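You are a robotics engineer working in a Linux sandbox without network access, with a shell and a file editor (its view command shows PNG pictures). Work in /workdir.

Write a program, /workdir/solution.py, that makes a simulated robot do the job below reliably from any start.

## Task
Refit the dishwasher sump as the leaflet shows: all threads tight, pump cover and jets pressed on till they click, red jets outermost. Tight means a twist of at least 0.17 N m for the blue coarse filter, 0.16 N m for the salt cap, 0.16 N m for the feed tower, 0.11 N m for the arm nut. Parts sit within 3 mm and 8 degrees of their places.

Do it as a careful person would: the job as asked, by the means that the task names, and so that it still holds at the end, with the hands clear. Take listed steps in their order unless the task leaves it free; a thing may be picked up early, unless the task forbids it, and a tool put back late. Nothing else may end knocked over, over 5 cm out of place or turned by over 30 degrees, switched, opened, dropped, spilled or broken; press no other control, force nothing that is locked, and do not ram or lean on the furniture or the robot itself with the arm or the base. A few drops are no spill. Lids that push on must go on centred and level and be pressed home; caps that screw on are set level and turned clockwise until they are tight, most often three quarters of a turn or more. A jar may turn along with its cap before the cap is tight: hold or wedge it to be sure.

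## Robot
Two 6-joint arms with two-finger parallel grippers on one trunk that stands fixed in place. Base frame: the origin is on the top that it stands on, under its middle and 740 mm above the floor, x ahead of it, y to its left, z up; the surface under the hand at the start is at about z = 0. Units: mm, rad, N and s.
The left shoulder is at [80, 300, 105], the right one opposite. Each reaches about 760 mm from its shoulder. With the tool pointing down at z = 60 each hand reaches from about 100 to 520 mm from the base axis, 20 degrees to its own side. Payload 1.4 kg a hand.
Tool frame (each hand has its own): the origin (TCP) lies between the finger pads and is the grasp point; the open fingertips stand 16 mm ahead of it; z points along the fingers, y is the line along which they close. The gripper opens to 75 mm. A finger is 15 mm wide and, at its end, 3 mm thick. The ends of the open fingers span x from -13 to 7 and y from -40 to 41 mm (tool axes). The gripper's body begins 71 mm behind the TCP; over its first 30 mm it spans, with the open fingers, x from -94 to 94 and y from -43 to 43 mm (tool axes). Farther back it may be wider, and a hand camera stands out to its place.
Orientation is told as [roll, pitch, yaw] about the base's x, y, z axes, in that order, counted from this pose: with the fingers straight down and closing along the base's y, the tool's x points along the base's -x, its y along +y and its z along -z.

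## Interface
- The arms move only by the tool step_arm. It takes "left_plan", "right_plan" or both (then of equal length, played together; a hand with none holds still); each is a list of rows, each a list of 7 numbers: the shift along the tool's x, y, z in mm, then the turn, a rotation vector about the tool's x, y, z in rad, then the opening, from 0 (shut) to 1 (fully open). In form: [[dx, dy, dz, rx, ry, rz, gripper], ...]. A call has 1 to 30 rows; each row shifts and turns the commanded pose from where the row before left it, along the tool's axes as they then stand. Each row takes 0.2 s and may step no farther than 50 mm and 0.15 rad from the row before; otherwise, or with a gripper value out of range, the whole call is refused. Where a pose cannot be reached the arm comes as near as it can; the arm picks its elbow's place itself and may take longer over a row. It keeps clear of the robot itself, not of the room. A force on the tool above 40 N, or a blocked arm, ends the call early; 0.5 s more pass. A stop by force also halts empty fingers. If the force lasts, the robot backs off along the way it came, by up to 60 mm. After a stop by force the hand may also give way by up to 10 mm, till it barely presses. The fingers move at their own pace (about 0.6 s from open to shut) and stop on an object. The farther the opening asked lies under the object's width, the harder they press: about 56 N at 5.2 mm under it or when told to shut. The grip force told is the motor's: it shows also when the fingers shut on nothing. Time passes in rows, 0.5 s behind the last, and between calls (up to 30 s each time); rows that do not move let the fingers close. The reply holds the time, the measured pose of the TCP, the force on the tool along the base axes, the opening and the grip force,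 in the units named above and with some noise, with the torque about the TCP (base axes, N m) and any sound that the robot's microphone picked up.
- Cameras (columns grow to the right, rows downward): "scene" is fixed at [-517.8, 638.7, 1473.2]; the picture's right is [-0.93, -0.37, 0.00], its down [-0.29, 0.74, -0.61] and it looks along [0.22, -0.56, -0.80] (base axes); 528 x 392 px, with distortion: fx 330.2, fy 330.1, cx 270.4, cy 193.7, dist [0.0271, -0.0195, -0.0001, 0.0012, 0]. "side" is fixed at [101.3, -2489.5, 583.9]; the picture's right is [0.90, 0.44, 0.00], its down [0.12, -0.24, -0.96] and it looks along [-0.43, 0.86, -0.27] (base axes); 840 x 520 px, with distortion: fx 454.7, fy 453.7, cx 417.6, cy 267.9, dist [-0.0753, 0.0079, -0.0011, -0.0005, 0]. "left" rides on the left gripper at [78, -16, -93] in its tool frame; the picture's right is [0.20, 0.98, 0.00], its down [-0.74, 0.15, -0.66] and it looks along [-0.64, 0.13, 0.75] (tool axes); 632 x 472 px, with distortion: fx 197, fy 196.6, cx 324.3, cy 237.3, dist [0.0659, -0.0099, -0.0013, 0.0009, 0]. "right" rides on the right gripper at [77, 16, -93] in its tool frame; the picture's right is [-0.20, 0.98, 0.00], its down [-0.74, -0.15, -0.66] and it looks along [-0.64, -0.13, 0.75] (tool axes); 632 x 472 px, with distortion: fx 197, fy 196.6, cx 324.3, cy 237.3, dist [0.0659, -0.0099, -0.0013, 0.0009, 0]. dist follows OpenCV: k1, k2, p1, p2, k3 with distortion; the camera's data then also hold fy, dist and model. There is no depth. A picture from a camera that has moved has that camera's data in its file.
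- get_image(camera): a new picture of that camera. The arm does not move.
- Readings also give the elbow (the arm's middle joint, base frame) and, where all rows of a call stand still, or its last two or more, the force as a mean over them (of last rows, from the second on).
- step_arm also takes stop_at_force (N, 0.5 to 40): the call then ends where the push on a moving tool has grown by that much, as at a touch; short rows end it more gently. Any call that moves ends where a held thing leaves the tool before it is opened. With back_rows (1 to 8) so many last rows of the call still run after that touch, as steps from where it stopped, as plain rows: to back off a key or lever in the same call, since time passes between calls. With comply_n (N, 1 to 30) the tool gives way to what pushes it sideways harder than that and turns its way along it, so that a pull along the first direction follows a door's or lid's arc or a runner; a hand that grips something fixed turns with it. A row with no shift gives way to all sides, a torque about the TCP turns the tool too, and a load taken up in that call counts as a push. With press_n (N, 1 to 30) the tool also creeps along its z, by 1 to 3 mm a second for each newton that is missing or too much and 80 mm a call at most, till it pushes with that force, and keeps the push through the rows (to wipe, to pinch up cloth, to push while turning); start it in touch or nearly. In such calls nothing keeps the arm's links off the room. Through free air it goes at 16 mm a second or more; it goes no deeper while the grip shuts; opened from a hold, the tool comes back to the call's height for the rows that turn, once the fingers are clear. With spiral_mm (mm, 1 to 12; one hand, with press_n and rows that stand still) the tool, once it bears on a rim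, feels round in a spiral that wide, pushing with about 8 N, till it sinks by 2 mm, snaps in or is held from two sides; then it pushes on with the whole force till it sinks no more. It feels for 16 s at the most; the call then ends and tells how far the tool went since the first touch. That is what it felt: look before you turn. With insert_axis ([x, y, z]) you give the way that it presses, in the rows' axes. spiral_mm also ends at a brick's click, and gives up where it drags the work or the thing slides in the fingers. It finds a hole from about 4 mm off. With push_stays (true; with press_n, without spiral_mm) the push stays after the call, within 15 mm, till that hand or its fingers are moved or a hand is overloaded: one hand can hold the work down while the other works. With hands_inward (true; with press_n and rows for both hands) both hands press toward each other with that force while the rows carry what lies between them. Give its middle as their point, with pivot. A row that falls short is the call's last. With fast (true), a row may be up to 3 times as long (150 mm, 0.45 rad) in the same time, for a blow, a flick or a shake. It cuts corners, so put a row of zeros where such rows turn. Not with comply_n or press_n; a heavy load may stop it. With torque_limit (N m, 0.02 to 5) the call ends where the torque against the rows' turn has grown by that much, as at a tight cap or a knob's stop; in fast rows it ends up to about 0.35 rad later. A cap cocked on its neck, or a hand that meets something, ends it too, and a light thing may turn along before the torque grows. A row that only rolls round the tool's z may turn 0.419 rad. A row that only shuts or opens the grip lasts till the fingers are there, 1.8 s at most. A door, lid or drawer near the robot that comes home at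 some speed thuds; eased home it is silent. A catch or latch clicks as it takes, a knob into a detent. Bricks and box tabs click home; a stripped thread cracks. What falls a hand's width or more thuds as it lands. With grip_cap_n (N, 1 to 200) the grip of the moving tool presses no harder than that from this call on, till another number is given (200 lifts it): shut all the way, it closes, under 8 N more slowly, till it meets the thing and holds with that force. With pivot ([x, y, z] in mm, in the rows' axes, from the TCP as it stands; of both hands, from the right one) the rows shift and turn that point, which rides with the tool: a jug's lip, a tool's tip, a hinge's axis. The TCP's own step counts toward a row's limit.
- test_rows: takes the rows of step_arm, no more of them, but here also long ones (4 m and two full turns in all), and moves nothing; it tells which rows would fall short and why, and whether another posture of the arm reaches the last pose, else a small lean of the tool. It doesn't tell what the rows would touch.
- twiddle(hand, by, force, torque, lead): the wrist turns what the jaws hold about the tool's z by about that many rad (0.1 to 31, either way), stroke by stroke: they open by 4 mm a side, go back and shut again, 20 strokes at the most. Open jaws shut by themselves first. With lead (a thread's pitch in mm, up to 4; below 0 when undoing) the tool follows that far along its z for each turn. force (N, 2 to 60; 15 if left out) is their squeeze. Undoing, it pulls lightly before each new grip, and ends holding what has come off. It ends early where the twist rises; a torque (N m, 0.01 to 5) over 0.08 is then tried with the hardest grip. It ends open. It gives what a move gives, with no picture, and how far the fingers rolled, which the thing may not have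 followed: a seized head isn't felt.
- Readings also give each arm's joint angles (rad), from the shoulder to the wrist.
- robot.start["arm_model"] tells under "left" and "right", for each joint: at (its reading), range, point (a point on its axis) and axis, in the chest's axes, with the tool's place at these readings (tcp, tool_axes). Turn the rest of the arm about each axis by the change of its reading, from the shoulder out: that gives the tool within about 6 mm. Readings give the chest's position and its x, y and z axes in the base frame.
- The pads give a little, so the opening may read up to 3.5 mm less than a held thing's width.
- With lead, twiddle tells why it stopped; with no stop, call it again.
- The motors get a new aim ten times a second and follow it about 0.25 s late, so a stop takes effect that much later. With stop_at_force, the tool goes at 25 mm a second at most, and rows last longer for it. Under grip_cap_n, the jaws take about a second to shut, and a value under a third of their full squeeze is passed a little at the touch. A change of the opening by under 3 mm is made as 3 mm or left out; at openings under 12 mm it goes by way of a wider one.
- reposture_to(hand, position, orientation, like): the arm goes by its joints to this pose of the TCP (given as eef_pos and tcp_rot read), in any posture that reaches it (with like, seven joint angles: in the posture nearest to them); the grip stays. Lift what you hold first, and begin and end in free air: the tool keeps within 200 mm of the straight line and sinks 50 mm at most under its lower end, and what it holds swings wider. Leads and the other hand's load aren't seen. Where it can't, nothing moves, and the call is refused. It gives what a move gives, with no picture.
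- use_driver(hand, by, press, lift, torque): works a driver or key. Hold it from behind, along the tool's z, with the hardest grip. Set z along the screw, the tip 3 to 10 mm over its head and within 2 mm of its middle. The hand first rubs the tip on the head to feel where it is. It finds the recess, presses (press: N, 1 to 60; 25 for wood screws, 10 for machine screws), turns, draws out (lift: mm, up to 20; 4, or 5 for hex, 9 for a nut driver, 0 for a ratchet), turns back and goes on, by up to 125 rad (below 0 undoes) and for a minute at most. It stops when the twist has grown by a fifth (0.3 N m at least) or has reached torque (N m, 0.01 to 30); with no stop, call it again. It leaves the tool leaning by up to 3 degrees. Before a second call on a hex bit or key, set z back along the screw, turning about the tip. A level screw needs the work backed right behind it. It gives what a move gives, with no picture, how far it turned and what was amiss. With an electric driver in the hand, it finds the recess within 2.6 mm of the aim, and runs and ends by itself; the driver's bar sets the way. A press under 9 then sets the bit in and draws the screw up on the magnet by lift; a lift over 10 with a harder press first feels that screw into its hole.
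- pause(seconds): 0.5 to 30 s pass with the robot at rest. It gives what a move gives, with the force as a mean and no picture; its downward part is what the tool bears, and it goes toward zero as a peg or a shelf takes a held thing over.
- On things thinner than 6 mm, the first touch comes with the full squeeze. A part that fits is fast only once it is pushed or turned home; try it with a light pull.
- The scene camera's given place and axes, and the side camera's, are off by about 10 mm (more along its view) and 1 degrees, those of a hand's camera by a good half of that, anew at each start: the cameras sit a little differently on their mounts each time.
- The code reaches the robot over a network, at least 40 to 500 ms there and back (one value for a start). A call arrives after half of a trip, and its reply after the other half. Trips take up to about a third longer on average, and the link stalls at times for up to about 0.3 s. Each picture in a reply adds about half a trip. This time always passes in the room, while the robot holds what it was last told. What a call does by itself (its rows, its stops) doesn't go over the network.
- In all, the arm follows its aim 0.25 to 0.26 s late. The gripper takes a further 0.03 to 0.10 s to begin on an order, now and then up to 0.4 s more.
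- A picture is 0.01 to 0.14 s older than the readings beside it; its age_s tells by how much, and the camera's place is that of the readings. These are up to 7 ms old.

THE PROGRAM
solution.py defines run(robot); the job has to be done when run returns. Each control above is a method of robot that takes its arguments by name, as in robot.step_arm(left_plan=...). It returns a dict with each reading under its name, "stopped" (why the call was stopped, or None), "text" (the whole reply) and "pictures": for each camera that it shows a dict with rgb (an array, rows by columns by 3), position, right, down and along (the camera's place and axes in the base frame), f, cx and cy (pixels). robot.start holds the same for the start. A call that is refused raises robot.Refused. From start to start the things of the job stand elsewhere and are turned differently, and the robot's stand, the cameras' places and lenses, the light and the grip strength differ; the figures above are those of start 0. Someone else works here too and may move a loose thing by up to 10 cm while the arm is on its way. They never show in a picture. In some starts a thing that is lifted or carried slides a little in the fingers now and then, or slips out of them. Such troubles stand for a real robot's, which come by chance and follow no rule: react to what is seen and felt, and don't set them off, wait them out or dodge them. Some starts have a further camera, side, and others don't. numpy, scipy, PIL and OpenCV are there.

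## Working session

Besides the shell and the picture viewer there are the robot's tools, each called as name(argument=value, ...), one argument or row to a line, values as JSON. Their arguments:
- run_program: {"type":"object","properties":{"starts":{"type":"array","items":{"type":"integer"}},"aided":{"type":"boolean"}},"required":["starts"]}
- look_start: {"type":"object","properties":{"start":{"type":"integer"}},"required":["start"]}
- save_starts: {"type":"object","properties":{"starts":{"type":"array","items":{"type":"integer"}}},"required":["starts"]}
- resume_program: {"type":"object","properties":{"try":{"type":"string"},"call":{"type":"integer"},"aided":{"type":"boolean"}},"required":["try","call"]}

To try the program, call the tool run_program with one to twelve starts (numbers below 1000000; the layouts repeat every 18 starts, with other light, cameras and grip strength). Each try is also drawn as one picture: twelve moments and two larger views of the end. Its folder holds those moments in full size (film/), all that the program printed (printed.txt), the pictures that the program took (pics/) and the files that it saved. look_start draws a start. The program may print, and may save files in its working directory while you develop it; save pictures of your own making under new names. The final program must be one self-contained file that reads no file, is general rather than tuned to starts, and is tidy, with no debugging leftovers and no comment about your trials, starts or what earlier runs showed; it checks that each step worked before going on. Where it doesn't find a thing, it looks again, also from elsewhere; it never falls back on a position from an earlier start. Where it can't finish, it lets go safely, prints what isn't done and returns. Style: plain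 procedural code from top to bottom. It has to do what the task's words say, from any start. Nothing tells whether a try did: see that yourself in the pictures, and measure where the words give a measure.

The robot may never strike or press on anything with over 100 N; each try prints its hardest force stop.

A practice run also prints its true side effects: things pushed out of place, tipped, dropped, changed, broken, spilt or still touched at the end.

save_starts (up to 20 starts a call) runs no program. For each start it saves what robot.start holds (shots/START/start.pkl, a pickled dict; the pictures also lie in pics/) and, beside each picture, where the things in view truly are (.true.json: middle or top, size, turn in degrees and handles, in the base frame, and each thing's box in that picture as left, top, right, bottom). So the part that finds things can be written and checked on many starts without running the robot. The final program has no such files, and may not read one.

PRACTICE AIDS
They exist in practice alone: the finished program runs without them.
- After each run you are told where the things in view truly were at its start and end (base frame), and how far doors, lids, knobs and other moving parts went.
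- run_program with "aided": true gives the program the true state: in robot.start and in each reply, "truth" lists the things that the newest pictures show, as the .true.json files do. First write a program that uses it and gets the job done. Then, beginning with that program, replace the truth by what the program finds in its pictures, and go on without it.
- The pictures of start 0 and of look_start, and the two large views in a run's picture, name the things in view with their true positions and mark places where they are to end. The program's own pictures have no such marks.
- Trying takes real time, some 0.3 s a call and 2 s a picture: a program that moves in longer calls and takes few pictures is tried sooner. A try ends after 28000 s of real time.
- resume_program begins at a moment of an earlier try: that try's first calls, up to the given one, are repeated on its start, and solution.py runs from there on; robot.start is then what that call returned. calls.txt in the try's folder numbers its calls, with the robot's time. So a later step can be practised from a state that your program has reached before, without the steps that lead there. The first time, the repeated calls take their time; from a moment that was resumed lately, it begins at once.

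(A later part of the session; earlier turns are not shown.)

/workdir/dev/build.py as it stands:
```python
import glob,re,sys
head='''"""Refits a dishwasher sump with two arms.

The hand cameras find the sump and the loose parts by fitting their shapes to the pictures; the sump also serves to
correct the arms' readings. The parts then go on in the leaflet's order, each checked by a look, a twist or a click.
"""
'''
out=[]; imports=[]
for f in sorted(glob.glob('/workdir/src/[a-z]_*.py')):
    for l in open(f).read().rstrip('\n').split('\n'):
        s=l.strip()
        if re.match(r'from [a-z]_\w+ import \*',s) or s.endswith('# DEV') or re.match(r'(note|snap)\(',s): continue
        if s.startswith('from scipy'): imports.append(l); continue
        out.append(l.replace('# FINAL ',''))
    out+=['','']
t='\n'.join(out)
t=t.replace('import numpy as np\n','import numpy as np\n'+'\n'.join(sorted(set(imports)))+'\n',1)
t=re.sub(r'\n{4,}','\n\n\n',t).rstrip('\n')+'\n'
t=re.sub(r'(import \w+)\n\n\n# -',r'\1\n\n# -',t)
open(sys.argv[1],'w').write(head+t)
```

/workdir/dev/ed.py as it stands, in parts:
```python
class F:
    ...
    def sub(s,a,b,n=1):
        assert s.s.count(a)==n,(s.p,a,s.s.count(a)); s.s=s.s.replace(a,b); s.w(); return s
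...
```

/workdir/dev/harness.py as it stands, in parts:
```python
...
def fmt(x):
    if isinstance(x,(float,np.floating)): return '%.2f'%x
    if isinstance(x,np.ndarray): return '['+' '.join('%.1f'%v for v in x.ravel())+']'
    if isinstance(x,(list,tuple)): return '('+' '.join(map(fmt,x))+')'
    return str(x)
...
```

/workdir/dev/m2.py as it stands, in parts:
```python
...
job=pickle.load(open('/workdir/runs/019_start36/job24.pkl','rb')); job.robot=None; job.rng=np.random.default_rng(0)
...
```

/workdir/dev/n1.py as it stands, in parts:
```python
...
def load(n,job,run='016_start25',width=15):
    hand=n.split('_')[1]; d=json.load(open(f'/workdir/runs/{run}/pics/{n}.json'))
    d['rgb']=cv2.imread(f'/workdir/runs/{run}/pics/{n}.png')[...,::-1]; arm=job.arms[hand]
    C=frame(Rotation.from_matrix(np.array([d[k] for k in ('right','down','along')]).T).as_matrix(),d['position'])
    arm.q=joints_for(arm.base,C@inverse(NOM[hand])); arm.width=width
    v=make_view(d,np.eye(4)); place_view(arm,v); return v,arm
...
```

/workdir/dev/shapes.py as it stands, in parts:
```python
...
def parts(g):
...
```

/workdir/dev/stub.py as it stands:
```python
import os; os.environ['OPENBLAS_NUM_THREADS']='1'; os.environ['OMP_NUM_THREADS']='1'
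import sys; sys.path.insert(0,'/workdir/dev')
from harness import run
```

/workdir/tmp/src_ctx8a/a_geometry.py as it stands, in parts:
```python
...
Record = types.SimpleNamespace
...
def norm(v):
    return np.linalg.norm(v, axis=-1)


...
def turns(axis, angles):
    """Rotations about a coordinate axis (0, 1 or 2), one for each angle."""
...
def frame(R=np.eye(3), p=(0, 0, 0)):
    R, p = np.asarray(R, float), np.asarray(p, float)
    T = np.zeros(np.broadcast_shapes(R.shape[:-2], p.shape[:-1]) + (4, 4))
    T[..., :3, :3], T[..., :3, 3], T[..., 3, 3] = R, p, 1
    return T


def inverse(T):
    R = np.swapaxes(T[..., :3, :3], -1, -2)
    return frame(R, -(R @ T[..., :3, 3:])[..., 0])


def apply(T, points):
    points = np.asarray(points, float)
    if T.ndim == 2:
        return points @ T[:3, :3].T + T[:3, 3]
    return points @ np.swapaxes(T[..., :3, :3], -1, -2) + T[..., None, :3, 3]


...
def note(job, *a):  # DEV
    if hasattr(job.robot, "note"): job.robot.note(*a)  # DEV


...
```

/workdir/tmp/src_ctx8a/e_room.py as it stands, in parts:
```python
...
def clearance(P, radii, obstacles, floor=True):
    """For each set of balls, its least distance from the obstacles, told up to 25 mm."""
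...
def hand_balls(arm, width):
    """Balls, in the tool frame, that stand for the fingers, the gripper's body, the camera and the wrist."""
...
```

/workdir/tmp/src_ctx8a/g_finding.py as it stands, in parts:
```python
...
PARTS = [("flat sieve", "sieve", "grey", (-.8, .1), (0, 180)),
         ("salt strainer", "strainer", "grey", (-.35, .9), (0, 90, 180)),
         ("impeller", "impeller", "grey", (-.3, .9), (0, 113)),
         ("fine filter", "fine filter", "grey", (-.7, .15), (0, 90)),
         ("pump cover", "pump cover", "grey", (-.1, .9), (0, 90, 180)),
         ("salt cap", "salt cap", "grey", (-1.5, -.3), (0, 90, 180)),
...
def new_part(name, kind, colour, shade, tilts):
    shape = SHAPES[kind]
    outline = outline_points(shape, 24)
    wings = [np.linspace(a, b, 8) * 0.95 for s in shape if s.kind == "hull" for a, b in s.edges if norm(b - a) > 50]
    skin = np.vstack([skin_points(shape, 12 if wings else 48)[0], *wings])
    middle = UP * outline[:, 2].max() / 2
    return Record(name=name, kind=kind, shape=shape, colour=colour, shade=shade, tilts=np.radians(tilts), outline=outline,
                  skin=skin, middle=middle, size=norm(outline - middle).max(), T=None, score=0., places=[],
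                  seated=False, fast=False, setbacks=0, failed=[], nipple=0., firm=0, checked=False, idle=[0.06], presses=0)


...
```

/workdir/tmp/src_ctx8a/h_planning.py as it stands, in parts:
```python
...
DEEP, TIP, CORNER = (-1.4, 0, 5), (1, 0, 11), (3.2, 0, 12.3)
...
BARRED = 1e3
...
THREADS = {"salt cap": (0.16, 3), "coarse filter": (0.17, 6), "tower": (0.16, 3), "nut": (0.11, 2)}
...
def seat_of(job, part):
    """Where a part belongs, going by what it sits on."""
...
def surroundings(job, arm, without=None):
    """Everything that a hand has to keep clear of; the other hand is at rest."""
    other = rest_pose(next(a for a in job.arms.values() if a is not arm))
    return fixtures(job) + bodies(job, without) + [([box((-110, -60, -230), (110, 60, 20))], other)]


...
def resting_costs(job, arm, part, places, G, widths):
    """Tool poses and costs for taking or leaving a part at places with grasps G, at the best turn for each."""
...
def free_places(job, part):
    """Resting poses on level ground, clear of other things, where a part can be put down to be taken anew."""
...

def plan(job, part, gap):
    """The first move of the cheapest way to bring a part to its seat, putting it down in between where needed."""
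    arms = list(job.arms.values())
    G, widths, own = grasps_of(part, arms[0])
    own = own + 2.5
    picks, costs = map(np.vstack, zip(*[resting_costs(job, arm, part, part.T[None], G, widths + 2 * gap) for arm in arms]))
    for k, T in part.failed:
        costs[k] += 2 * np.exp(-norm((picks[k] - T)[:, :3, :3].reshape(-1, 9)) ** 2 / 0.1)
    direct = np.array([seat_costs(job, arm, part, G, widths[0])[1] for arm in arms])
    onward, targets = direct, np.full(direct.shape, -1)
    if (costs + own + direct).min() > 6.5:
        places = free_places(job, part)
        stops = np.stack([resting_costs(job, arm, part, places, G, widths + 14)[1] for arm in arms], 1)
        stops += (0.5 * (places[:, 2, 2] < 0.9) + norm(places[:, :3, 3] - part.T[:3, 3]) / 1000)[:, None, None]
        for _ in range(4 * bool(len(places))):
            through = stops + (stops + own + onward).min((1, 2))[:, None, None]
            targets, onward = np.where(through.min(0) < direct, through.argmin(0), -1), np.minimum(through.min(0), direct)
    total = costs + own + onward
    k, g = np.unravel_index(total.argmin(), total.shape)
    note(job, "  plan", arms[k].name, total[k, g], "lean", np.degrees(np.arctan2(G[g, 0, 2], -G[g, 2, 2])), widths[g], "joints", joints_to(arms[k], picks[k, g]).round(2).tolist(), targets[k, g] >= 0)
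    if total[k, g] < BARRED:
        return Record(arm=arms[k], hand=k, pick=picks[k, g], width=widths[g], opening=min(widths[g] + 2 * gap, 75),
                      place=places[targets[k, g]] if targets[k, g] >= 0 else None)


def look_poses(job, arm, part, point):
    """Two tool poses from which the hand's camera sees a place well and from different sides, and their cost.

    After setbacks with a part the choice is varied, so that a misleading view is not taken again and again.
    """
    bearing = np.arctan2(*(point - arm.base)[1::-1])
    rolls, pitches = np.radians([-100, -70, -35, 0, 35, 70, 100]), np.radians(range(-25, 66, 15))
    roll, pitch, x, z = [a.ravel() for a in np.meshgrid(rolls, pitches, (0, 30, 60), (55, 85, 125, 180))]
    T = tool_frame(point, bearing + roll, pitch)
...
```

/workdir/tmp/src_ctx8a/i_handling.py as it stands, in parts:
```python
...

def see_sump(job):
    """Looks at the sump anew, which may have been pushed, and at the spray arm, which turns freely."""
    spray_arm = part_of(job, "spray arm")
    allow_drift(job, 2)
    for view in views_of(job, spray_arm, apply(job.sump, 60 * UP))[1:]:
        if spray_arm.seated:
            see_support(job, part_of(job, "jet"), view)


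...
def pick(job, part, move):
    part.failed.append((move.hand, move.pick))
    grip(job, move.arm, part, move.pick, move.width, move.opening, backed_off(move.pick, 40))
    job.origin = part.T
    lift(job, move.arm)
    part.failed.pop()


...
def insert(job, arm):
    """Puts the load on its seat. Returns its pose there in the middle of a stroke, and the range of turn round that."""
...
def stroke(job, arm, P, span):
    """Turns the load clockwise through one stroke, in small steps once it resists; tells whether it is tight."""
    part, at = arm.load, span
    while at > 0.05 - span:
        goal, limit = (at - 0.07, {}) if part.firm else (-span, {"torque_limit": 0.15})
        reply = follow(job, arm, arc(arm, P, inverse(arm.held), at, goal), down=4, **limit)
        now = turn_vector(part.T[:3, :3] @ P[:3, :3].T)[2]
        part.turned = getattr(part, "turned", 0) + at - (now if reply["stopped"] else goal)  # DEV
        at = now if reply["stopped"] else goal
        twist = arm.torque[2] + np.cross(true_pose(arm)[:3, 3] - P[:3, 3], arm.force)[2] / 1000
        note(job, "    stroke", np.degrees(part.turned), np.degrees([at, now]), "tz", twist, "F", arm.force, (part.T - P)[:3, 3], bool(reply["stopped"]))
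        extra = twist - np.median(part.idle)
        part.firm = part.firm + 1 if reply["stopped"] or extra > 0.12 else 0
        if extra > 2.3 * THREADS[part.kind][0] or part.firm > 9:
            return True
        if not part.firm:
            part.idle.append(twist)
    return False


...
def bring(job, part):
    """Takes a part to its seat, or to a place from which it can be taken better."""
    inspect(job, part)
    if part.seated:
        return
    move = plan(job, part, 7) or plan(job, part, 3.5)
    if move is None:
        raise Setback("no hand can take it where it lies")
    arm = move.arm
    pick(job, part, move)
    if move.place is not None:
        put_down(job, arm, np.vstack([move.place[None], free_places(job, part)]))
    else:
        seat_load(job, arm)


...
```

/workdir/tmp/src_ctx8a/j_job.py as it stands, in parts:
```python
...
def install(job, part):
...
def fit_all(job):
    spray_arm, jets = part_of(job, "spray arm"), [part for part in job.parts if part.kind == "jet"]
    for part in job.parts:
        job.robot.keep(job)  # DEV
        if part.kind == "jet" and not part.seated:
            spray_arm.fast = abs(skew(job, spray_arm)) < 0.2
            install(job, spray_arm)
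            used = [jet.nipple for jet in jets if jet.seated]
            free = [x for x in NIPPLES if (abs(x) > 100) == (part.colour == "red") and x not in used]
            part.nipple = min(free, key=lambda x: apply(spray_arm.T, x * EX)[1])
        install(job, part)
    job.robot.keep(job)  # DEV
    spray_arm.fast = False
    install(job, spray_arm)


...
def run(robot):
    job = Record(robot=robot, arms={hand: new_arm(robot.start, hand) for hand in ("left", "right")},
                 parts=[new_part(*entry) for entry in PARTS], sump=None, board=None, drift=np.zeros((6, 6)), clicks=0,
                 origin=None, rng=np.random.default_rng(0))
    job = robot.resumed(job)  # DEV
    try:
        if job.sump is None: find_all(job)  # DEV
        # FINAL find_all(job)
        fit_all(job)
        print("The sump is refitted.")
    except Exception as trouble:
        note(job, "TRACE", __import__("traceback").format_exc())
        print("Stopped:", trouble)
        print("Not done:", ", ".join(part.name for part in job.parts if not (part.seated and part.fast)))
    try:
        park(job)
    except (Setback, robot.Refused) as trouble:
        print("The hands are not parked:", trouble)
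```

```bash
cd /workdir; cat > /tmp/e6.py <<'E'
import sys; sys.path.insert(0,'/workdir/dev')
from ed import *
h=F('src/h_planning.py')
h.sub('''def plan(job, part, gap):''','''def pick_costs(job, part, G, openings):
    """Tool poses and costs for each hand to take a part with grasps G. Poses like those that have failed cost more."""
    picks, costs = map(np.vstack, zip(*[resting_costs(job, arm, part, part.T[None], G, openings) for arm in job.arms.values()]))
    for k, T in part.failed:
        costs[k] += 2 * np.exp(-norm((picks[k] - T)[:, :3, :3].reshape(-1, 9)) ** 2 / 0.1)
    return picks, costs


def plan(job, part, gap):''')
h.sub('''    picks, costs = map(np.vstack, zip(*[resting_costs(job, arm, part, part.T[None], G, widths + 2 * gap) for arm in arms]))
    for k, T in part.failed:
        costs[k] += 2 * np.exp(-norm((picks[k] - T)[:, :3, :3].reshape(-1, 9)) ** 2 / 0.1)
    direct''','''    picks, costs = pick_costs(job, part, G, widths + 2 * gap)
    direct''')
h.sub('''def look_poses(job, arm, part, point):''','''def plan_askew(job, part):
    """A move into the open for a small part that lies where no proper grasp has room: the jaws take it across a slant."""
    R = (turns(0, np.radians([-55, -40, -25, 25, 40, 55]))[:, None] @ turns(1, np.arange(24) * np.pi / 12)).reshape(-1, 3, 3)
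    extent = R[:, :, 1] @ (part.outline - part.middle).T
    centres = part.middle + R[:, :, 1] * (extent.max(1) + extent.min(1))[:, None] / 2
    G = np.vstack([frame(R, centres - R @ pad) for pad in (TIP, CORNER)])
    widths, places = np.tile(np.ptp(extent, axis=1).round(), 2), free_places(job, part)
    picks, costs = pick_costs(job, part, G, widths + 7)
    costs += 0.4 * (np.arange(len(G)) >= len(R)) + BARRED * (widths > 68)
    k, g = np.unravel_index(costs.argmin(), costs.shape)
    note(job, "  askew", k, costs[k, g], widths[g], picks[k, g, :3, :3])
    if costs[k, g] < BARRED and part.size < 40 and len(places):
        return Record(arm=list(job.arms.values())[k], hand=k, pick=picks[k, g], width=widths[g] - 2, opening=widths[g] + 7,
                      place=places[0])


def look_poses(job, arm, part, point):''')
i=F('src/i_handling.py')
i.sub("move = plan(job, part, 7) or plan(job, part, 3.5)","move = plan(job, part, 7) or plan(job, part, 3.5) or plan_askew(job, part)")
i.sub('''        extra = twist - np.median(part.idle)
        part.firm = part.firm + 1 if reply["stopped"] or extra > 0.12 else 0
        if extra > 2.3 * THREADS[part.kind][0] or part.firm > 9:''','''        part.twist = twist - np.median(part.idle)
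        part.firm = part.firm + 1 if reply["stopped"] or part.twist > 0.12 else 0
        if part.twist > 2.3 * THREADS[part.kind][0] or part.firm > 9:''')
F('src/g_finding.py').sub('''nipple=0., firm=0, checked=False, idle=[0.06], presses=0)''','''nipple=0., presses=0,
                  twist=0., firm=0, checked=False, idle=[0.06])''')
j=F('src/j_job.py')
j.sub('''    spray_arm.fast = False
    install(job, spray_arm)
''','''    see_sump(job)
    spray_arm.fast = False
    install(job, spray_arm)
''')
j.sub('''        print("The sump is refitted.")
''','''        twists = ["%s %.2f" % (part.name, part.twist) for part in job.parts if part.kind in THREADS]
        print("The sump is refitted. Twists in N m:", ", ".join(twists))
''')
E
python /tmp/e6.py; cd dev; cat > m4.py <<'E'
from m2 import *
for n in sys.argv[1:]:
  for name,S,T,nip in pickle.load(open(f'../tmp/fails{n}.pkl','rb')):
    job.sump=job.board=S; job.parts=[new_part(*e) for e in PARTS]; part=job.parts[-1]; part.nipple=nip; part.T=T
    for p in job.parts[:11]: p.T=frame(turns(2,np.pi/2),seat_of(job,p).T[:3,3]); p.seated=True
    t=time.time(); m=plan_askew(job,part); out=''
    if m:
        G=inverse(T)@m.pick; places=free_places(job,part)
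        c=resting_costs(job,m.arm,part,places,G[None],np.array([m.width+9]))[1][:,0]
        b,r=hand_balls(m.arm,m.opening)
        out='%s w%d close%s tool%s room %.1f; places ok %d/%d'%(m.arm.name,m.width,fmt(m.pick[:3,1]),fmt(m.pick[:3,2]),clearance(apply(m.pick,b)[None],r,surroundings(job,m.arm,part))[0],(c<BARRED).sum(),len(c))
    print(fmt(apply(T,part.middle)-S[:3,3]),fmt(T[:3,2]),out,'%.1fs'%(time.time()-t))
E
OMP_NUM_THREADS=1 OPENBLAS_NUM_THREADS=1 python m4.py 1 3 4
```

```text
[39.6 -428.7 9.1] [0.7 -0.2 -0.7] right w19 close[1.0 0.1 0.0] tool[0.0 -0.1 -1.0] room 2.4; places ok 44/238 0.2s
[22.3 -432.5 7.9] [-0.9 0.4 0.0] right w20 close[1.0 0.2 0.0] tool[0.0 -0.3 -1.0] room 1.9; places ok 36/126 0.1s
[-76.1 -431.0 9.1] [-0.6 0.5 -0.7] right w19 close[1.0 -0.1 0.1] tool[0.0 -0.3 -1.0] room 2.2; places ok 43/238 0.2s
[117.9 -359.5 9.1] [-0.1 -0.7 -0.7] right w19 close[-0.0 1.0 -0.1] tool[0.3 -0.1 -0.9] room 3.1; places ok 40/238 0.1s
[128.5 -228.3 7.9] [0.5 0.8 0.0] right w20 close[-0.0 1.0 0.0] tool[0.5 0.0 -0.9] room 2.3; places ok 27/126 0.1s
[84.0 -429.5 7.9] [0.7 0.8 0.0] right w19 close[1.0 -0.0 0.0] tool[-0.0 -0.3 -1.0] room 1.9; places ok 23/126 0.1s
[118.0 -394.6 7.9] [0.8 -0.6 0.0] right w18 close[0.2 1.0 -0.0] tool[0.3 -0.0 -1.0] room 1.9; places ok 34/126 0.1s
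[120.2 -402.4 9.1] [0.2 -0.7 -0.7] right w19 close[0.3 1.0 0.1] tool[0.3 -0.0 -1.0] room 2.1; places ok 34/238 0.1s
[24.4 -432.9 7.9] [0.8 -0.6 0.0] right w19 close[1.0 0.3 0.0] tool[0.1 -0.2 -1.0] room 1.9; places ok 34/126 0.1s
[47.5 -433.0 9.1] [-0.5 0.5 -0.7] right w18 close[1.0 0.2 -0.0] tool[-0.0 -0.1 -1.0] room 2.4; places ok 29/238 0.1s
[3.3 -433.1 9.1] [-0.7 0.1 -0.7] right w19 close[1.0 0.2 -0.0] tool[0.0 -0.2 -1.0] room 1.9; places ok 39/238 0.1s
[117.2 -180.1 7.9] [-0.7 0.7 0.0] right w20 close[-0.2 1.0 0.0] tool[0.3 0.1 -1.0] room 2.5; places ok 37/126 0.1s
[119.4 -197.4 7.9] [-0.7 0.8 0.0] right w20 close[-0.1 1.0 0.0] tool[0.5 0.1 -0.9] room 3.0; places ok 24/126 0.1s
[119.4 -235.5 7.9] [-0.7 -0.7 0.0] right w19 close[-0.1 1.0 0.0] tool[0.3 0.0 -1.0] room 1.9; places ok 32/126 0.1s
[-38.6 -430.0 7.9] [0.2 1.0 0.0] right w18 close[1.0 0.3 0.0] tool[0.1 -0.2 -1.0] room 0.7; places ok 37/126 0.1s
[-38.5 -430.6 9.1] [-0.7 0.1 -0.7] right w19 close[1.0 0.0 -0.1] tool[-0.1 -0.3 -0.9] room 3.1; places ok 39/238 0.1s
[114.7 -318.1 9.1] [-0.1 -0.7 -0.7] right w19 close[-0.1 1.0 -0.1] tool[0.3 -0.1 -0.9] room 2.2; places ok 43/238 0.1s
[118.7 -192.7 9.1] [-0.5 -0.5 -0.7] right w18 close[-0.1 1.0 -0.0] tool[0.4 0.0 -0.9] room 2.0; places ok 47/238 0.1s
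[119.1 -300.6 7.9] [0.7 -0.8 0.0] right w20 close[-0.1 1.0 -0.0] tool[0.3 0.0 -1.0] room 1.9; places ok 28/126 0.1s
[117.8 -341.8 7.9] [-0.8 -0.6 0.0] right w18 close[-0.2 1.0 0.0] tool[0.5 0.1 -0.9] room 3.0; places ok 21/126 0.1s
```

```bash
cd /workdir; ls; ls src dev tmp | head -120; wc -l solution.py src/*.py
```

```text
dev
pics
runs
shots
solution.py
src
start0
tmp
dev:
__pycache__
ba.py
build.py
c1.py
c2.py
c3.py
c4.py
c5.py
c6.py
calib.py
cam.py
cams0.pkl
cams1.pkl
cams2.pkl
cams3.pkl
dbg.py
dry.py
ed.py
eng.py
exp1.py
f1.py
f2.py
f3.py
fing0.pkl
fing1.pkl
fing2.pkl
g1.py
g10.py
g11.py
g2.py
g3.py
g4.py
g5.py
g5.sh
g6.py
g7.py
g8.py
g9.py
harness.py
jets.py
k1.py
k2.py
k3.py
k4.py
kin.py
l1.py
last.py
layouts.pkl
ld.py
lib0.py
lint.py
m1.py
m2.py
m3.py
m4.py
mount0.pkl
n1.py
n2.py
n3.py
n4.py
n5.py
o1.py
o2.py
o3.py
p0.py
p1.py
p2.py
p3.py
p4.py
pr2.py
pr3.py
pr4.py
pr5.py
probe1.py
q1.py
q2.py
q3.py
q4.py
q5.py
sb.py
shapes.py
sheet.py
sn.py
st.py
stub.py
t1.py
t10.py
t2.py
t3.py
t4.py
t5.py
t6.py
t7.py
t8.py
t9.py
tw.py
v1.py
v2.py

src:
__pycache__
a_geometry.py
b_shapes.py
c_vision.py
d_robot.py
e_room.py
f_motion.py
g_finding.py
h_planning.py
i_handling.py
j_job.py

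tmp:
A.pkl
D.pkl
a.png
b.png
built.py
  2011 solution.py
   144 src/a_geometry.py
    97 src/b_shapes.py
   219 src/c_vision.py
   168 src/d_robot.py
    81 src/e_room.py
   148 src/f_motion.py
   292 src/g_finding.py
   278 src/h_planning.py
   569 src/i_handling.py
    76 src/j_job.py
  4083 total
```

```bash
cd /workdir; python dev/build.py solution.py; python dev/lint.py solution.py; python -c "import solution"; diff tmp/solution_020.py solution.py
```

```text
unused top: ['run']
unused fields: set()
long lines: [] lines 2035
893c893,894
<                   seated=False, fast=False, setbacks=0, failed=[], nipple=0., firm=0, checked=False, idle=[0.06], presses=0)
---
>                   seated=False, fast=False, setbacks=0, failed=[], nipple=0., presses=0,
>                   twist=0., firm=0, checked=False, idle=[0.06])
1321a1323,1330
> def pick_costs(job, part, G, openings):
>     """Tool poses and costs for each hand to take a part with grasps G. Poses like those that have failed cost more."""
>     picks, costs = map(np.vstack, zip(*[resting_costs(job, arm, part, part.T[None], G, openings) for arm in job.arms.values()]))
>     for k, T in part.failed:
>         costs[k] += 2 * np.exp(-norm((picks[k] - T)[:, :3, :3].reshape(-1, 9)) ** 2 / 0.1)
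>     return picks, costs
> 
> 
1327,1329c1336
<     picks, costs = map(np.vstack, zip(*[resting_costs(job, arm, part, part.T[None], G, widths + 2 * gap) for arm in arms]))
<     for k, T in part.failed:
<         costs[k] += 2 * np.exp(-norm((picks[k] - T)[:, :3, :3].reshape(-1, 9)) ** 2 / 0.1)
---
>     picks, costs = pick_costs(job, part, G, widths + 2 * gap)
1345a1353,1367
> def plan_askew(job, part):
>     """A move into the open for a small part that lies where no proper grasp has room: the jaws take it across a slant."""
>     R = (turns(0, np.radians([-55, -40, -25, 25, 40, 55]))[:, None] @ turns(1, np.arange(24) * np.pi / 12)).reshape(-1, 3, 3)
>     extent = R[:, :, 1] @ (part.outline - part.middle).T
>     centres = part.middle + R[:, :, 1] * (extent.max(1) + extent.min(1))[:, None] / 2
>     G = np.vstack([frame(R, centres - R @ pad) for pad in (TIP, CORNER)])
>     widths, places = np.tile(np.ptp(extent, axis=1).round(), 2), free_places(job, part)
>     picks, costs = pick_costs(job, part, G, widths + 7)
>     costs += 0.4 * (np.arange(len(G)) >= len(R)) + BARRED * (widths > 68)
>     k, g = np.unravel_index(costs.argmin(), costs.shape)
>     if costs[k, g] < BARRED and part.size < 40 and len(places):
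>         return Record(arm=list(job.arms.values())[k], hand=k, pick=picks[k, g], width=widths[g] - 2, opening=widths[g] + 7,
>                       place=places[0])
> 
> 
1765,1767c1787,1789
<         extra = twist - np.median(part.idle)
<         part.firm = part.firm + 1 if reply["stopped"] or extra > 0.12 else 0
<         if extra > 2.3 * THREADS[part.kind][0] or part.firm > 9:
---
>         part.twist = twist - np.median(part.idle)
>         part.firm = part.firm + 1 if reply["stopped"] or part.twist > 0.12 else 0
>         if part.twist > 2.3 * THREADS[part.kind][0] or part.firm > 9:
1839c1861
<     move = plan(job, part, 7) or plan(job, part, 3.5)
---
>     move = plan(job, part, 7) or plan(job, part, 3.5) or plan_askew(job, part)
1985a2008
>     see_sump(job)
2004c2027,2028
<         print("The sump is refitted.")
---
>         twists = ["%s %.2f" % (part.name, part.twist) for part in job.parts if part.kind in THREADS]
>         print("The sump is refitted. Twists in N m:", ", ".join(twists))
```

```bash
cd /workdir; sed -n 1,420p solution.py
```

```text
"""Refits a dishwasher sump with two arms.

The hand cameras find the sump and the loose parts by fitting their shapes to the pictures; the sump also serves to
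correct the arms' readings. The parts then go on in the leaflet's order, each checked by a look, a twist or a click.
"""
import re
import types

import cv2
import numpy as np
from scipy.spatial import ConvexHull
from scipy.spatial.transform import Rotation

# ---------------------------------------------------------------- frames

EX, EY, UP = np.eye(3)
Record = types.SimpleNamespace


def unit(v):
    v = np.asarray(v, float)
    return v / np.maximum(np.linalg.norm(v, axis=-1, keepdims=True), 1e-9)


def norm(v):
    return np.linalg.norm(v, axis=-1)


def turn(w):
    return cv2.Rodrigues(np.asarray(w, float))[0]


def turns(axis, angles):
    """Rotations about a coordinate axis (0, 1 or 2), one for each angle."""
    c, s = np.cos(angles), np.sin(angles)
    i, j = (axis + 1) % 3, (axis + 2) % 3
    R = np.zeros(np.shape(angles) + (3, 3))
    R[..., axis, axis], R[..., i, i], R[..., j, j], R[..., j, i], R[..., i, j] = 1, c, c, s, -s
    return R


def turn_vector(R):
    return Rotation.from_matrix(R).as_rotvec()


def frame(R=np.eye(3), p=(0, 0, 0)):
    R, p = np.asarray(R, float), np.asarray(p, float)
    T = np.zeros(np.broadcast_shapes(R.shape[:-2], p.shape[:-1]) + (4, 4))
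    T[..., :3, :3], T[..., :3, 3], T[..., 3, 3] = R, p, 1
    return T


def inverse(T):
    R = np.swapaxes(T[..., :3, :3], -1, -2)
    return frame(R, -(R @ T[..., :3, 3:])[..., 0])


def apply(T, points):
    points = np.asarray(points, float)
    if T.ndim == 2:
        return points @ T[:3, :3].T + T[:3, 3]
    return points @ np.swapaxes(T[..., :3, :3], -1, -2) + T[..., None, :3, 3]


def shifted(T, d):
    return frame(T[..., :3, :3], T[..., :3, 3] + d)


def nudged(T, d):
    return frame(turn(d[3:]) @ T[:3, :3], T[:3, 3] + d[:3])


def difference(A, B):
    return np.r_[A[:3, 3] - B[:3, 3], turn_vector(A[:3, :3] @ B[:3, :3].T)]


def swung(T, centre, w):
    """The frame turned by the rotation vector w about a point."""
    R = turn(w)
    return frame(R @ T[:3, :3], centre + R @ (T[:3, 3] - centre))


def aligning(a, b):
    """The least rotation vector that takes direction a to direction b."""
    c = np.cross(a, b)
    return unit(c if norm(c) > 1e-9 else np.cross(a, (0.6, 0.8, 0))) * np.arctan2(norm(c), np.dot(a, b))


def angle_between(a, b):
    return float(np.arctan2(norm(np.cross(a, b)), np.dot(a, b)))


# ---------------------------------------------------------------- arm kinematics

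SHOULDER, UPPER_ARM, FOREARM, FOREARM_BEND, WRIST = (20., 104.9), 264., 252.24, 0.2402, 74.05
HAND = np.array([44., 0., 166.2])
JOINT_LOW = np.array([-2.5, -1.5, 0.45, -1.536, -1.535, -2.059])
JOINT_HIGH = np.array([2.5, 2.059, 3.0, 1.536, 1.535, 2.059])


def forward(base, q):
    """Tool frame, joint points and joint axes for joint angles (the last axis of q)."""
    yaw = turns(2, q[..., 0])
    out, side = yaw[..., 0], yaw[..., 1]

    def link(length, angle):
        return length * (np.sin(angle)[..., None] * out + np.cos(angle)[..., None] * UP)

    pitch = q[..., 1] + q[..., 2] + q[..., 3]
    shoulder = base + SHOULDER[0] * out + SHOULDER[1] * UP
    elbow = shoulder + link(UPPER_ARM, q[..., 1])
    wrist = elbow + link(FOREARM, q[..., 1] + q[..., 2] - FOREARM_BEND)
    centre = wrist + link(WRIST, pitch)
    carrier = yaw @ turns(1, pitch)
    R = carrier @ turns(0, q[..., 4]) @ turns(2, q[..., 5])
    points = np.stack([base + 0 * out, shoulder, elbow, wrist, centre, centre], -2)
    axes = np.stack([UP + 0 * out, side, side, side, carrier[..., 0], R[..., 2]], -2)
    return frame(R, centre + R @ HAND), points, axes


def joints_for(base, T):
    """Joint angles for tool frames; beyond the arm's length the elbow angle leaves its range."""
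    centre = T[..., :3, 3] - T[..., :3, :3] @ HAND - base
    yaw = np.arctan2(centre[..., 1], centre[..., 0])
    M = turns(2, -yaw) @ T[..., :3, :3]
    pitch = np.arctan2(M[..., 0, 2], M[..., 2, 2]) % (2 * np.pi)
    r = np.hypot(centre[..., 0], centre[..., 1]) - SHOULDER[0] - WRIST * np.sin(pitch)
    z = centre[..., 2] - SHOULDER[1] - WRIST * np.cos(pitch)
    bend = np.arccos(np.clip((r * r + z * z - UPPER_ARM ** 2 - FOREARM ** 2) / (2 * UPPER_ARM * FOREARM), -1, 1))
    lean = np.arctan2(r, z) - np.arctan2(FOREARM * np.sin(bend), UPPER_ARM + FOREARM * np.cos(bend))
    return np.stack([yaw, lean, bend + FOREARM_BEND, pitch - lean - bend - FOREARM_BEND,
                     -np.arcsin(M[..., 1, 2].clip(-1, 1)), np.arctan2(M[..., 1, 0], M[..., 1, 1])], -1)


def joint_room(q):
    """How far, in rad, the joint nearest to a limit is from it."""
    return np.minimum(q - JOINT_LOW, JOINT_HIGH - q).min(-1)


def tool_frame(p, heading, pitch):
    """A tool that points down, leaning its tip outward along the heading by the pitch."""
    return frame(turns(2, heading) @ turns(1, np.pi - np.asarray(pitch)), p)


# ---------------------------------------------------------------- shapes (mm)


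def lathe(profile, x=0., y=0., smooth=()):
    """A turned solid from (radius, height) corners; the smooth ones show no edge."""
    return Record(kind="lathe", profile=np.array(profile, float), at=np.array([x, y, 0.]), smooth=smooth)


def hull(points, edges=()):
    """A convex solid, with the straight edges of it that pictures show."""
    points = np.array(points, float)
    return Record(kind="hull", points=points, at=points.mean(0), edges=np.array(edges, float).reshape(-1, 2, 3),
                  planes=np.unique(ConvexHull(points).equations.round(6), axis=0))


def prism(outline, bottom, top, rims):
    rings = [[(x, y, z) for x, y in outline] for z in (bottom, top)]
    return hull(rings[0] + rings[1], [(rings[k][i - 1], rings[k][i]) for k in rims for i in range(len(outline))])


def rounded(a, b, r):
    return [(sx * (a - r) + r * np.cos(t), sy * (b - r) + r * np.sin(t))
            for k, (sx, sy) in enumerate([(1, 1), (-1, 1), (-1, -1), (1, -1)])
            for t in np.radians(90 * k + np.arange(0, 91, 15))]


def box(low, high):
    return hull([(x, y, z) for x in (low[0], high[0]) for y in (low[1], high[1]) for z in (low[2], high[2])])


BOARD_TOP, PLATE_TOP = 11., 34.8
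FILTER_SEAT, SALT_SEAT, PUMP_SEAT, TOWER_SEAT = (-18.1, 82.1), (36.1, -100.4), (-52.2, -52.4), (22.1, 0.)


def collar(seat, outer, inner, top):
    return lathe([(outer, PLATE_TOP), (outer, top), (inner, top), (inner, PLATE_TOP)], *seat)


def stud(radius, bottom, top, x=0., y=0.):
    return lathe([(radius, bottom), (radius, top), (0, top)], x, y)


SUMP = [prism(rounded(93.9, 142.2, 30.5), 11.9, 31, [0]), prism(rounded(90.2, 138.4, 26.9), BOARD_TOP, 34.4, [1]),
        collar(FILTER_SEAT, 27, 23, 50.5), collar(SALT_SEAT, 22.1, 18.2, 47.6), collar(PUMP_SEAT, 22, 19, 46.1),
        stud(13.1, PLATE_TOP, 47.4, *TOWER_SEAT), stud(2.9, PLATE_TOP, 52.5, *PUMP_SEAT)]

NIPPLES, WING_TOP = (-125.4, -68.1, 68.1, 125.4), 15.5
WING = np.array([(12, -18.1), (140.2, -12), (148.1, -5.6), (148.1, 5.6), (140.2, 12), (12, 18.1)])
SHAPES = {
    "sieve": [lathe([(27.1, 0), (52.2, 0), (52.2, 2), (29.7, 2), (29.7, 15.6), (27.1, 15.6), (27.1, 0)], smooth=[6])],
    "strainer": [lathe([(0, 0), (18.1, 0), (18.1, 24.7), (15, 24.7), (15, 3.6), (0, 3.6)])],
    "impeller": [lathe([(0, 0), (17, 0), (17, 3.1), (7, 3.1), (7, 26.3), (0, 26.3)])],
    "fine filter": [lathe([(20.5, 0), (23, 0), (23, 7.6), (23, 33.8), (23, 42), (20.5, 42), (20.5, 33.8), (20.5, 7.6),
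                           (20.5, 0)], smooth=[8])],
    "pump cover": [lathe([(0, 30), (22.3, 30), (22.3, 0), (25.4, 0), (25.4, 30.5), (23.2, 33.1), (0, 33.1)])],
    "salt cap": [lathe([(0, 27), (22.5, 27), (22.5, 0), (26.2, 0), (26.2, 29), (24.1, 31.1), (9, 31.1), (0, 31.1)])],
    "coarse filter": [lathe([(0, 0), (19, 0), (19, 41.1), (25.2, 41.1), (25.2, 51.1), (0, 51.1)])],
    "tower": [lathe([(0, 12), (13.1, 12), (13.1, 0), (18.3, 0), (18.3, 14.8), (15.1, 23.4), (15.1, 58), (17.1, 58),
                     (17.1, 61.9), (8.1, 61.9), (8.1, 103.1), (0, 103.1)], smooth=[1])],
    "ring": [lathe([(9.3, 0), (16.1, 0), (16.1, 8.8), (9.3, 8.8), (9.3, 0)], smooth=[4])],
    "spray arm": [lathe([(8.2, 0), (23, 0), (23, 18.4), (8.2, 18.4), (8.2, 0)], smooth=[4]),
                  prism(WING, 3.6, WING_TOP, [0, 1]), prism(-WING, 3.6, WING_TOP, [0, 1])]
                 + [stud(3.9, WING_TOP, 24.6, x) for x in NIPPLES],
    "nut": [lathe([(0, 15), (8.3, 15), (8.3, 0), (15.4, 0), (15.4, 17.2), (12, 20.2), (0, 20.2)])],
    "jet": [lathe([(0, 10), (4.2, 10), (4.2, 0), (7.93, 0), (7.93, 13.9), (3.8, 18.2), (1.9, 18.2), (1.9, 12), (0, 12)],
                  smooth=[1, 7])],
}

# The right hand's fingers in its tool frame, y counted outward from each pad; the left hand is its mirror image.
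FINGER_LINES = np.array([
    [(7.8, 2.5, 12.4), (7.9, 7.2, -14.7), (8.3, 24.2, -56.2), (8.6, 23.9, -64.3), (7.2, .3, 12.3), (7, .8, -10),
     (7, 3.1, -50), (7.6, 3.2, -63.6), (-4.8, .1, 11), (-16.2, -.1, -4.3), (-46.6, 2, -37.2)],
    [(8.1, 1.2, 12.1), (8.6, 5.7, -15), (8.3, 21.2, -50.8), (6.6, 23.2, -62.4), (5.6, .1, 14.6), (6.3, 1, -10),
     (6.7, 3.2, -50), (8.2, 3.2, -62.7), (-4.5, -.2, 14.1), (-17.9, 0, -.8), (-48.6, 2.1, -35.3)]])
FINGER_EDGES = [(0, 1), (1, 2), (2, 3), (0, 4), (5, 6), (8, 9), (9, 10)]


def finger_wires(width, mirror):
    edges = []
    for lines, side, extra in zip(FINGER_LINES, (1, -1), ((3, 7), (4, 8))):
        corners = (lines + (0, width / 2, 0)) * (1, side * mirror, 1)
        edges += [corners[[i, j]] for i, j in FINGER_EDGES + [extra]]
    return [Record(kind="wires", edges=np.array(edges), at=np.zeros(3))]


def gripper_solids(width):
    """What of the gripper can hide things from its camera."""
    sections = [(15.5, -6, 0, 3), (-14.7, -29, 0.3, 8), (-54, -70, 2, 25.5), (-70, -80, 2, 25.5)]
    solids = [box((-94, -50, -110), (10, 50, -60))]
    for side in (1, -1):
        rings = [[(x, side * (y + width / 2), z) for x in (back, 9) for y in (inner, outer)]
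                 for z, back, inner, outer in sections]
        solids += [hull(rings[0] + rings[1]), hull(rings[1] + rings[2] + rings[3])]
    return solids


# ---------------------------------------------------------------- pictures

GAMMA = 2.2


def make_view(picture, T, blockers=()):
    rgb = np.ascontiguousarray(picture["rgb"])
    return Record(rgb=rgb, T=T, blockers=list(blockers), slopes=None, colours=None,
                  f=np.array([picture["f"], picture.get("fy", picture["f"])]), c=np.array([picture["cx"], picture["cy"]]),
                  dist=np.array(picture.get("dist", np.zeros(5)), float),
                  tone=cv2.GaussianBlur(np.log(rgb.astype(np.float32) + 40), (0, 0), 0.6),
                  light=cv2.GaussianBlur((rgb.astype(np.float32) / 255) ** GAMMA, (0, 0), 0.6))


def project(view, P):
    X = (np.asarray(P, float) - view.T[:3, 3]) @ view.T[:3, :3]
    depth = np.maximum(X[..., 2], 1e-3)
    x, y = X[..., 0] / depth, X[..., 1] / depth
    r2 = np.minimum(x * x + y * y, 5)
    k1, k2, p1, p2, k3 = view.dist
    s = 1 + r2 * (k1 + r2 * (k2 + r2 * k3))
    uv = np.stack([x * s + 2 * p1 * x * y + p2 * (r2 + 2 * x * x), y * s + p1 * (r2 + 2 * y * y) + 2 * p2 * x * y], -1)
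    return np.where(X[..., 2:] > 5, uv * view.f + view.c, -999.).clip(-999, 1999)


def in_picture(view, uv, margin=4):
    height, width = view.rgb.shape[:2]
    return (uv > margin).all(-1) & (uv[..., 0] < width - 1 - margin) & (uv[..., 1] < height - 1 - margin)


def solid_edges(solid, eye, spacing):
    """Points, tangents and outward directions on the creases and outlines of a solid."""
    if solid.kind != "lathe":
        if not len(solid.edges):
            return [np.zeros((0, 3))] * 3
        a, b = solid.edges[:, 0], solid.edges[:, 1]
        ends = np.cumsum(norm(b - a))
        along = np.arange(spacing / 2, ends[-1], spacing * (2 if solid.kind == "hull" else 1))
        i = np.searchsorted(ends, along)
        tangent = unit(b - a)[i]
        P = b[i] - tangent * (ends[i] - along)[:, None]
        return P, tangent, np.cross(tangent, UP) + np.sign(P[:, 2:] - solid.at[2]) * UP
    found, profile, e = [], solid.profile, eye - solid.at
    normals = unit(np.diff(profile, axis=0))[:, ::-1] * (1, -1)
    for i, (r, z) in enumerate(profile):
        if r > 0 and i not in solid.smooth:
            m = unit(normals[max(i - 1, 0)] + normals[min(i, len(normals) - 1)])
            a = np.linspace(0, 2 * np.pi, int(min(max(6.3 * r / spacing, 14), 90)), endpoint=False)
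            u = np.stack([np.cos(a), np.sin(a), 0 * a], 1)
            found.append((solid.at + r * u + z * UP, u[:, [1, 0, 2]] * (-1, 1, 0), m[0] * u + m[1] * UP))
    for (r0, z0), (r1, z1), (nr, nz) in zip(profile, profile[1:], normals):
        c = (r0 - nz / nr * (e[2] - z0)) / max(np.hypot(e[0], e[1]), 1e-6) if nr > 0.3 and abs(z1 - z0) > 1.5 else 1
        if abs(c) < 1:
            for a in np.arctan2(e[1], e[0]) + np.arccos(c) * np.array([1, -1]):
                u = np.array([np.cos(a), np.sin(a), 0])
                A, D = r0 * u + z0 * UP, (r1 - r0) * u + (z1 - z0) * UP
                k = int(np.sqrt(max(D @ D - (D @ unit(e - A)) ** 2, 0)) / spacing + 0.7)
                t = (np.arange(k)[:, None] + 0.5) / max(k, 1)
                found.append((solid.at + A + t * D, 0 * t + unit(D), 0 * t + nr * u + nz * UP))
    return [np.vstack(x) for x in zip(*found)]


def solid_hides(solid, P, eye):
    """Which of the points the solid hides from the eye."""
    D = eye - P
    if solid.kind == "wires":
        return np.zeros(len(P), bool)
    if solid.kind == "hull":
        rate = D @ solid.planes[:, :3].T
        t = -(P @ solid.planes[:, :3].T + solid.planes[:, 3]) / np.where(rate == 0, 1e-12, rate)
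        return np.where(rate < 0, t, 0).max(1).clip(0) < np.where(rate >= 0, t, 1).min(1).clip(None, 1)
    P = P - solid.at
    (r0, z0), (r1, z1) = solid.profile[:-1].T, solid.profile[1:].T
    z1 = np.where(z1 == z0, z0 + 0.01, z1)
    slope = (r1 - r0) / (z1 - z0)
    u, v = r0 + slope * (P[:, 2:] - z0), slope * D[:, 2:]
    a = (D[:, :2] ** 2).sum(1)[:, None] - v * v
    b = (P[:, :2] * D[:, :2]).sum(1)[:, None] - u * v
    square = b * b - a * ((P[:, :2] ** 2).sum(1)[:, None] - u * u)
    t = (-b + np.array([1, -1])[:, None, None] * np.sqrt(np.abs(square))) / (a + 1e-12)
    z = P[:, 2:] + t * D[:, 2:]
    return ((square > 0) & (t > 0) & (t < 1) & ((z - z0) * (z - z1) <= 0)).any((0, 2))


def solid_size(solid):
    """Radius of a ball round the solid's reference point that holds all of it."""
    if solid.kind == "lathe":
        return norm(solid.profile).max()
    return norm(solid.points - solid.at).max() if solid.kind == "hull" else 0.


def unhidden(P, eye, things):
    """Which points none of the things, each a shape and its pose, hides from the eye."""
    seen = np.ones(len(P), bool)
    if not len(P):
        return seen
    middle = P.mean(0)
    spread, way = norm(P - middle).max(), eye - middle
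    for shape, T in things:
        for solid in shape:
            offset = apply(T, solid.at) - middle
            if norm(offset - way * np.clip(offset @ way / (way @ way), 0, 1)) < spread + solid_size(solid) and seen.any():
                seen[seen] = ~solid_hides(solid, (P[seen] - T[:3, 3]) @ T[:3, :3], (eye - T[:3, 3]) @ T[:3, :3])
    return seen


def visible_edges(view, shape, T, others=(), pixels=3.):
    """Edge points and tangents, in the shape's frame, that the view shows."""
    eye = (view.T[:3, 3] - T[:3, 3]) @ T[:3, :3]
    found = [solid_edges(s, eye, pixels * norm(eye - s.at) / view.f[0]) for s in shape]
    P, tangent, out = [np.vstack(x) for x in zip(*found)]
    seen = in_picture(view, project(view, apply(T, P)))
    lifted = apply(T, P + 0.25 * out + 0.1 * unit(eye - P))
    seen[seen] = unhidden(lifted[seen], view.T[:3, 3], [(shape, T), *view.blockers, *others])
    return P[seen], tangent[seen]


def edge_geometry(view, T, P, tangent):
    """Picture places and normals of edge points, and how the pose moves them along those normals."""
    W = apply(T, P)
    uv = project(view, W + 0.05 * np.vstack([np.zeros(3), np.eye(3)])[:, None])
    flow = (uv[1:] - uv[0]) / 0.05
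    d = unit(np.einsum("kn,kni->ni", T[:3, :3] @ tangent.T, flow))
    n = d[:, ::-1] * (-1, 1)
    G = (flow * n).sum(2).T
    return uv[0], n, np.c_[G, np.cross(W - T[:3, 3], G)]


def edge_profiles(view, uv, n, reach):
    """Slopes across edge points. Short profiles are taken in linear light, where blur does not shift an edge."""
    s = np.arange(-reach - 1, reach + 1.01, 0.5)
    grid = (uv[:, None] + s[:, None] * n[:, None]).astype(np.float32)
    values = cv2.remap(view.tone if reach > 2 else view.light, grid[..., 0], grid[..., 1], cv2.INTER_LINEAR,
                       borderMode=cv2.BORDER_REPLICATE)
    if reach <= 2:
        values = values / (GAMMA * (values.mean(1, keepdims=True) + 0.03))
    return norm(values[:, 2:] - values[:, :-2])


def strength(slope):
    slope = np.maximum(slope - 0.015, 0)
    return slope / (slope + 0.08)


def nearest_edges(slopes, reach):
    """Offset and weight of the best edge along each profile."""
    s = np.arange(-reach, reach + 0.01, 0.5)
    a, b, c = slopes[:, :-2], slopes[:, 1:-1], slopes[:, 2:]
    offset = s + 0.25 * (a - c) / np.minimum(a - 2 * b + c, -1e-6)
    merit = ((b >= a) & (b > c) & (b > 0.025)) * b ** 0.3 * np.exp(-0.5 * (s / (0.6 * reach)) ** 2)
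    i = np.arange(len(slopes)), merit.argmax(1)
    return np.where(merit[i] > 0, offset[i], 0), (merit[i] > 0) * strength(b[i])


def best_shift(view, uv, n, reach):
    """The shift in the picture that lays most edge points on like-directed edges, and its score."""
    if view.slopes is None:
        gx, gy = [cv2.Sobel(view.tone, -1, a, 1 - a, scale=0.125) for a in (1, 0)]
        xx, xy, yy = (gx * gx).sum(2), (gx * gy).sum(2), (gy * gy).sum(2)
        along = [cv2.sqrt(np.abs(xx * c * c + 2 * xy * c * s + yy * s * s))
                 for c, s in unit(turns(2, np.arange(8) * np.pi / 8)[:, :2, 0]).tolist()]
        clear = [np.maximum(along[k] - along[k - 4] - 0.01, 0) for k in range(8)]
        view.slopes = [np.pad((255 * cv2.GaussianBlur(g / (g + 0.06), (0, 0), 1.2)).astype(np.uint8), 64) for g in clear]
    kinds = np.round(np.arctan2(n[:, 1], n[:, 0]) * 8 / np.pi).astype(int) % 8
    total = np.zeros((2 * reach + 1,) * 2, np.int32)
    for (u, v), k in zip(uv.round().astype(int) + 64 - reach, kinds):
        total += view.slopes[k][v:v + 2 * reach + 1, u:u + 2 * reach + 1]
    v, u = np.unravel_index(total.argmax(), total.shape)
    return np.array([u - reach, v - reach], float), total.max() / 255 / len(uv)


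def search_edges(slopes, J, prior, off, reach, rng):
    """The small motion that puts most edge points on edges, by an annealed random search."""
    merit = strength(slopes) * (0.25 + 0.75 * slopes / (cv2.dilate(slopes, np.ones((1, 5))) + 1e-6)) ** 2
    cov = np.linalg.inv(J.T @ J / len(J) / (0.4 * reach) ** 2 + prior)
    mean, best, rows = np.zeros(6), np.zeros(6), np.arange(len(J)) * merit.shape[1]
    for _ in range(9):
        d = np.vstack([best, mean + rng.standard_normal((200, 6)) @ np.linalg.cholesky(cov).T])
        table = cv2.GaussianBlur(merit, (0, 1), max(0.8, 0.7 * np.sqrt(6 * np.mean((J @ cov) * J))))
        table[:, [0, -1]] = merit.mean()
```

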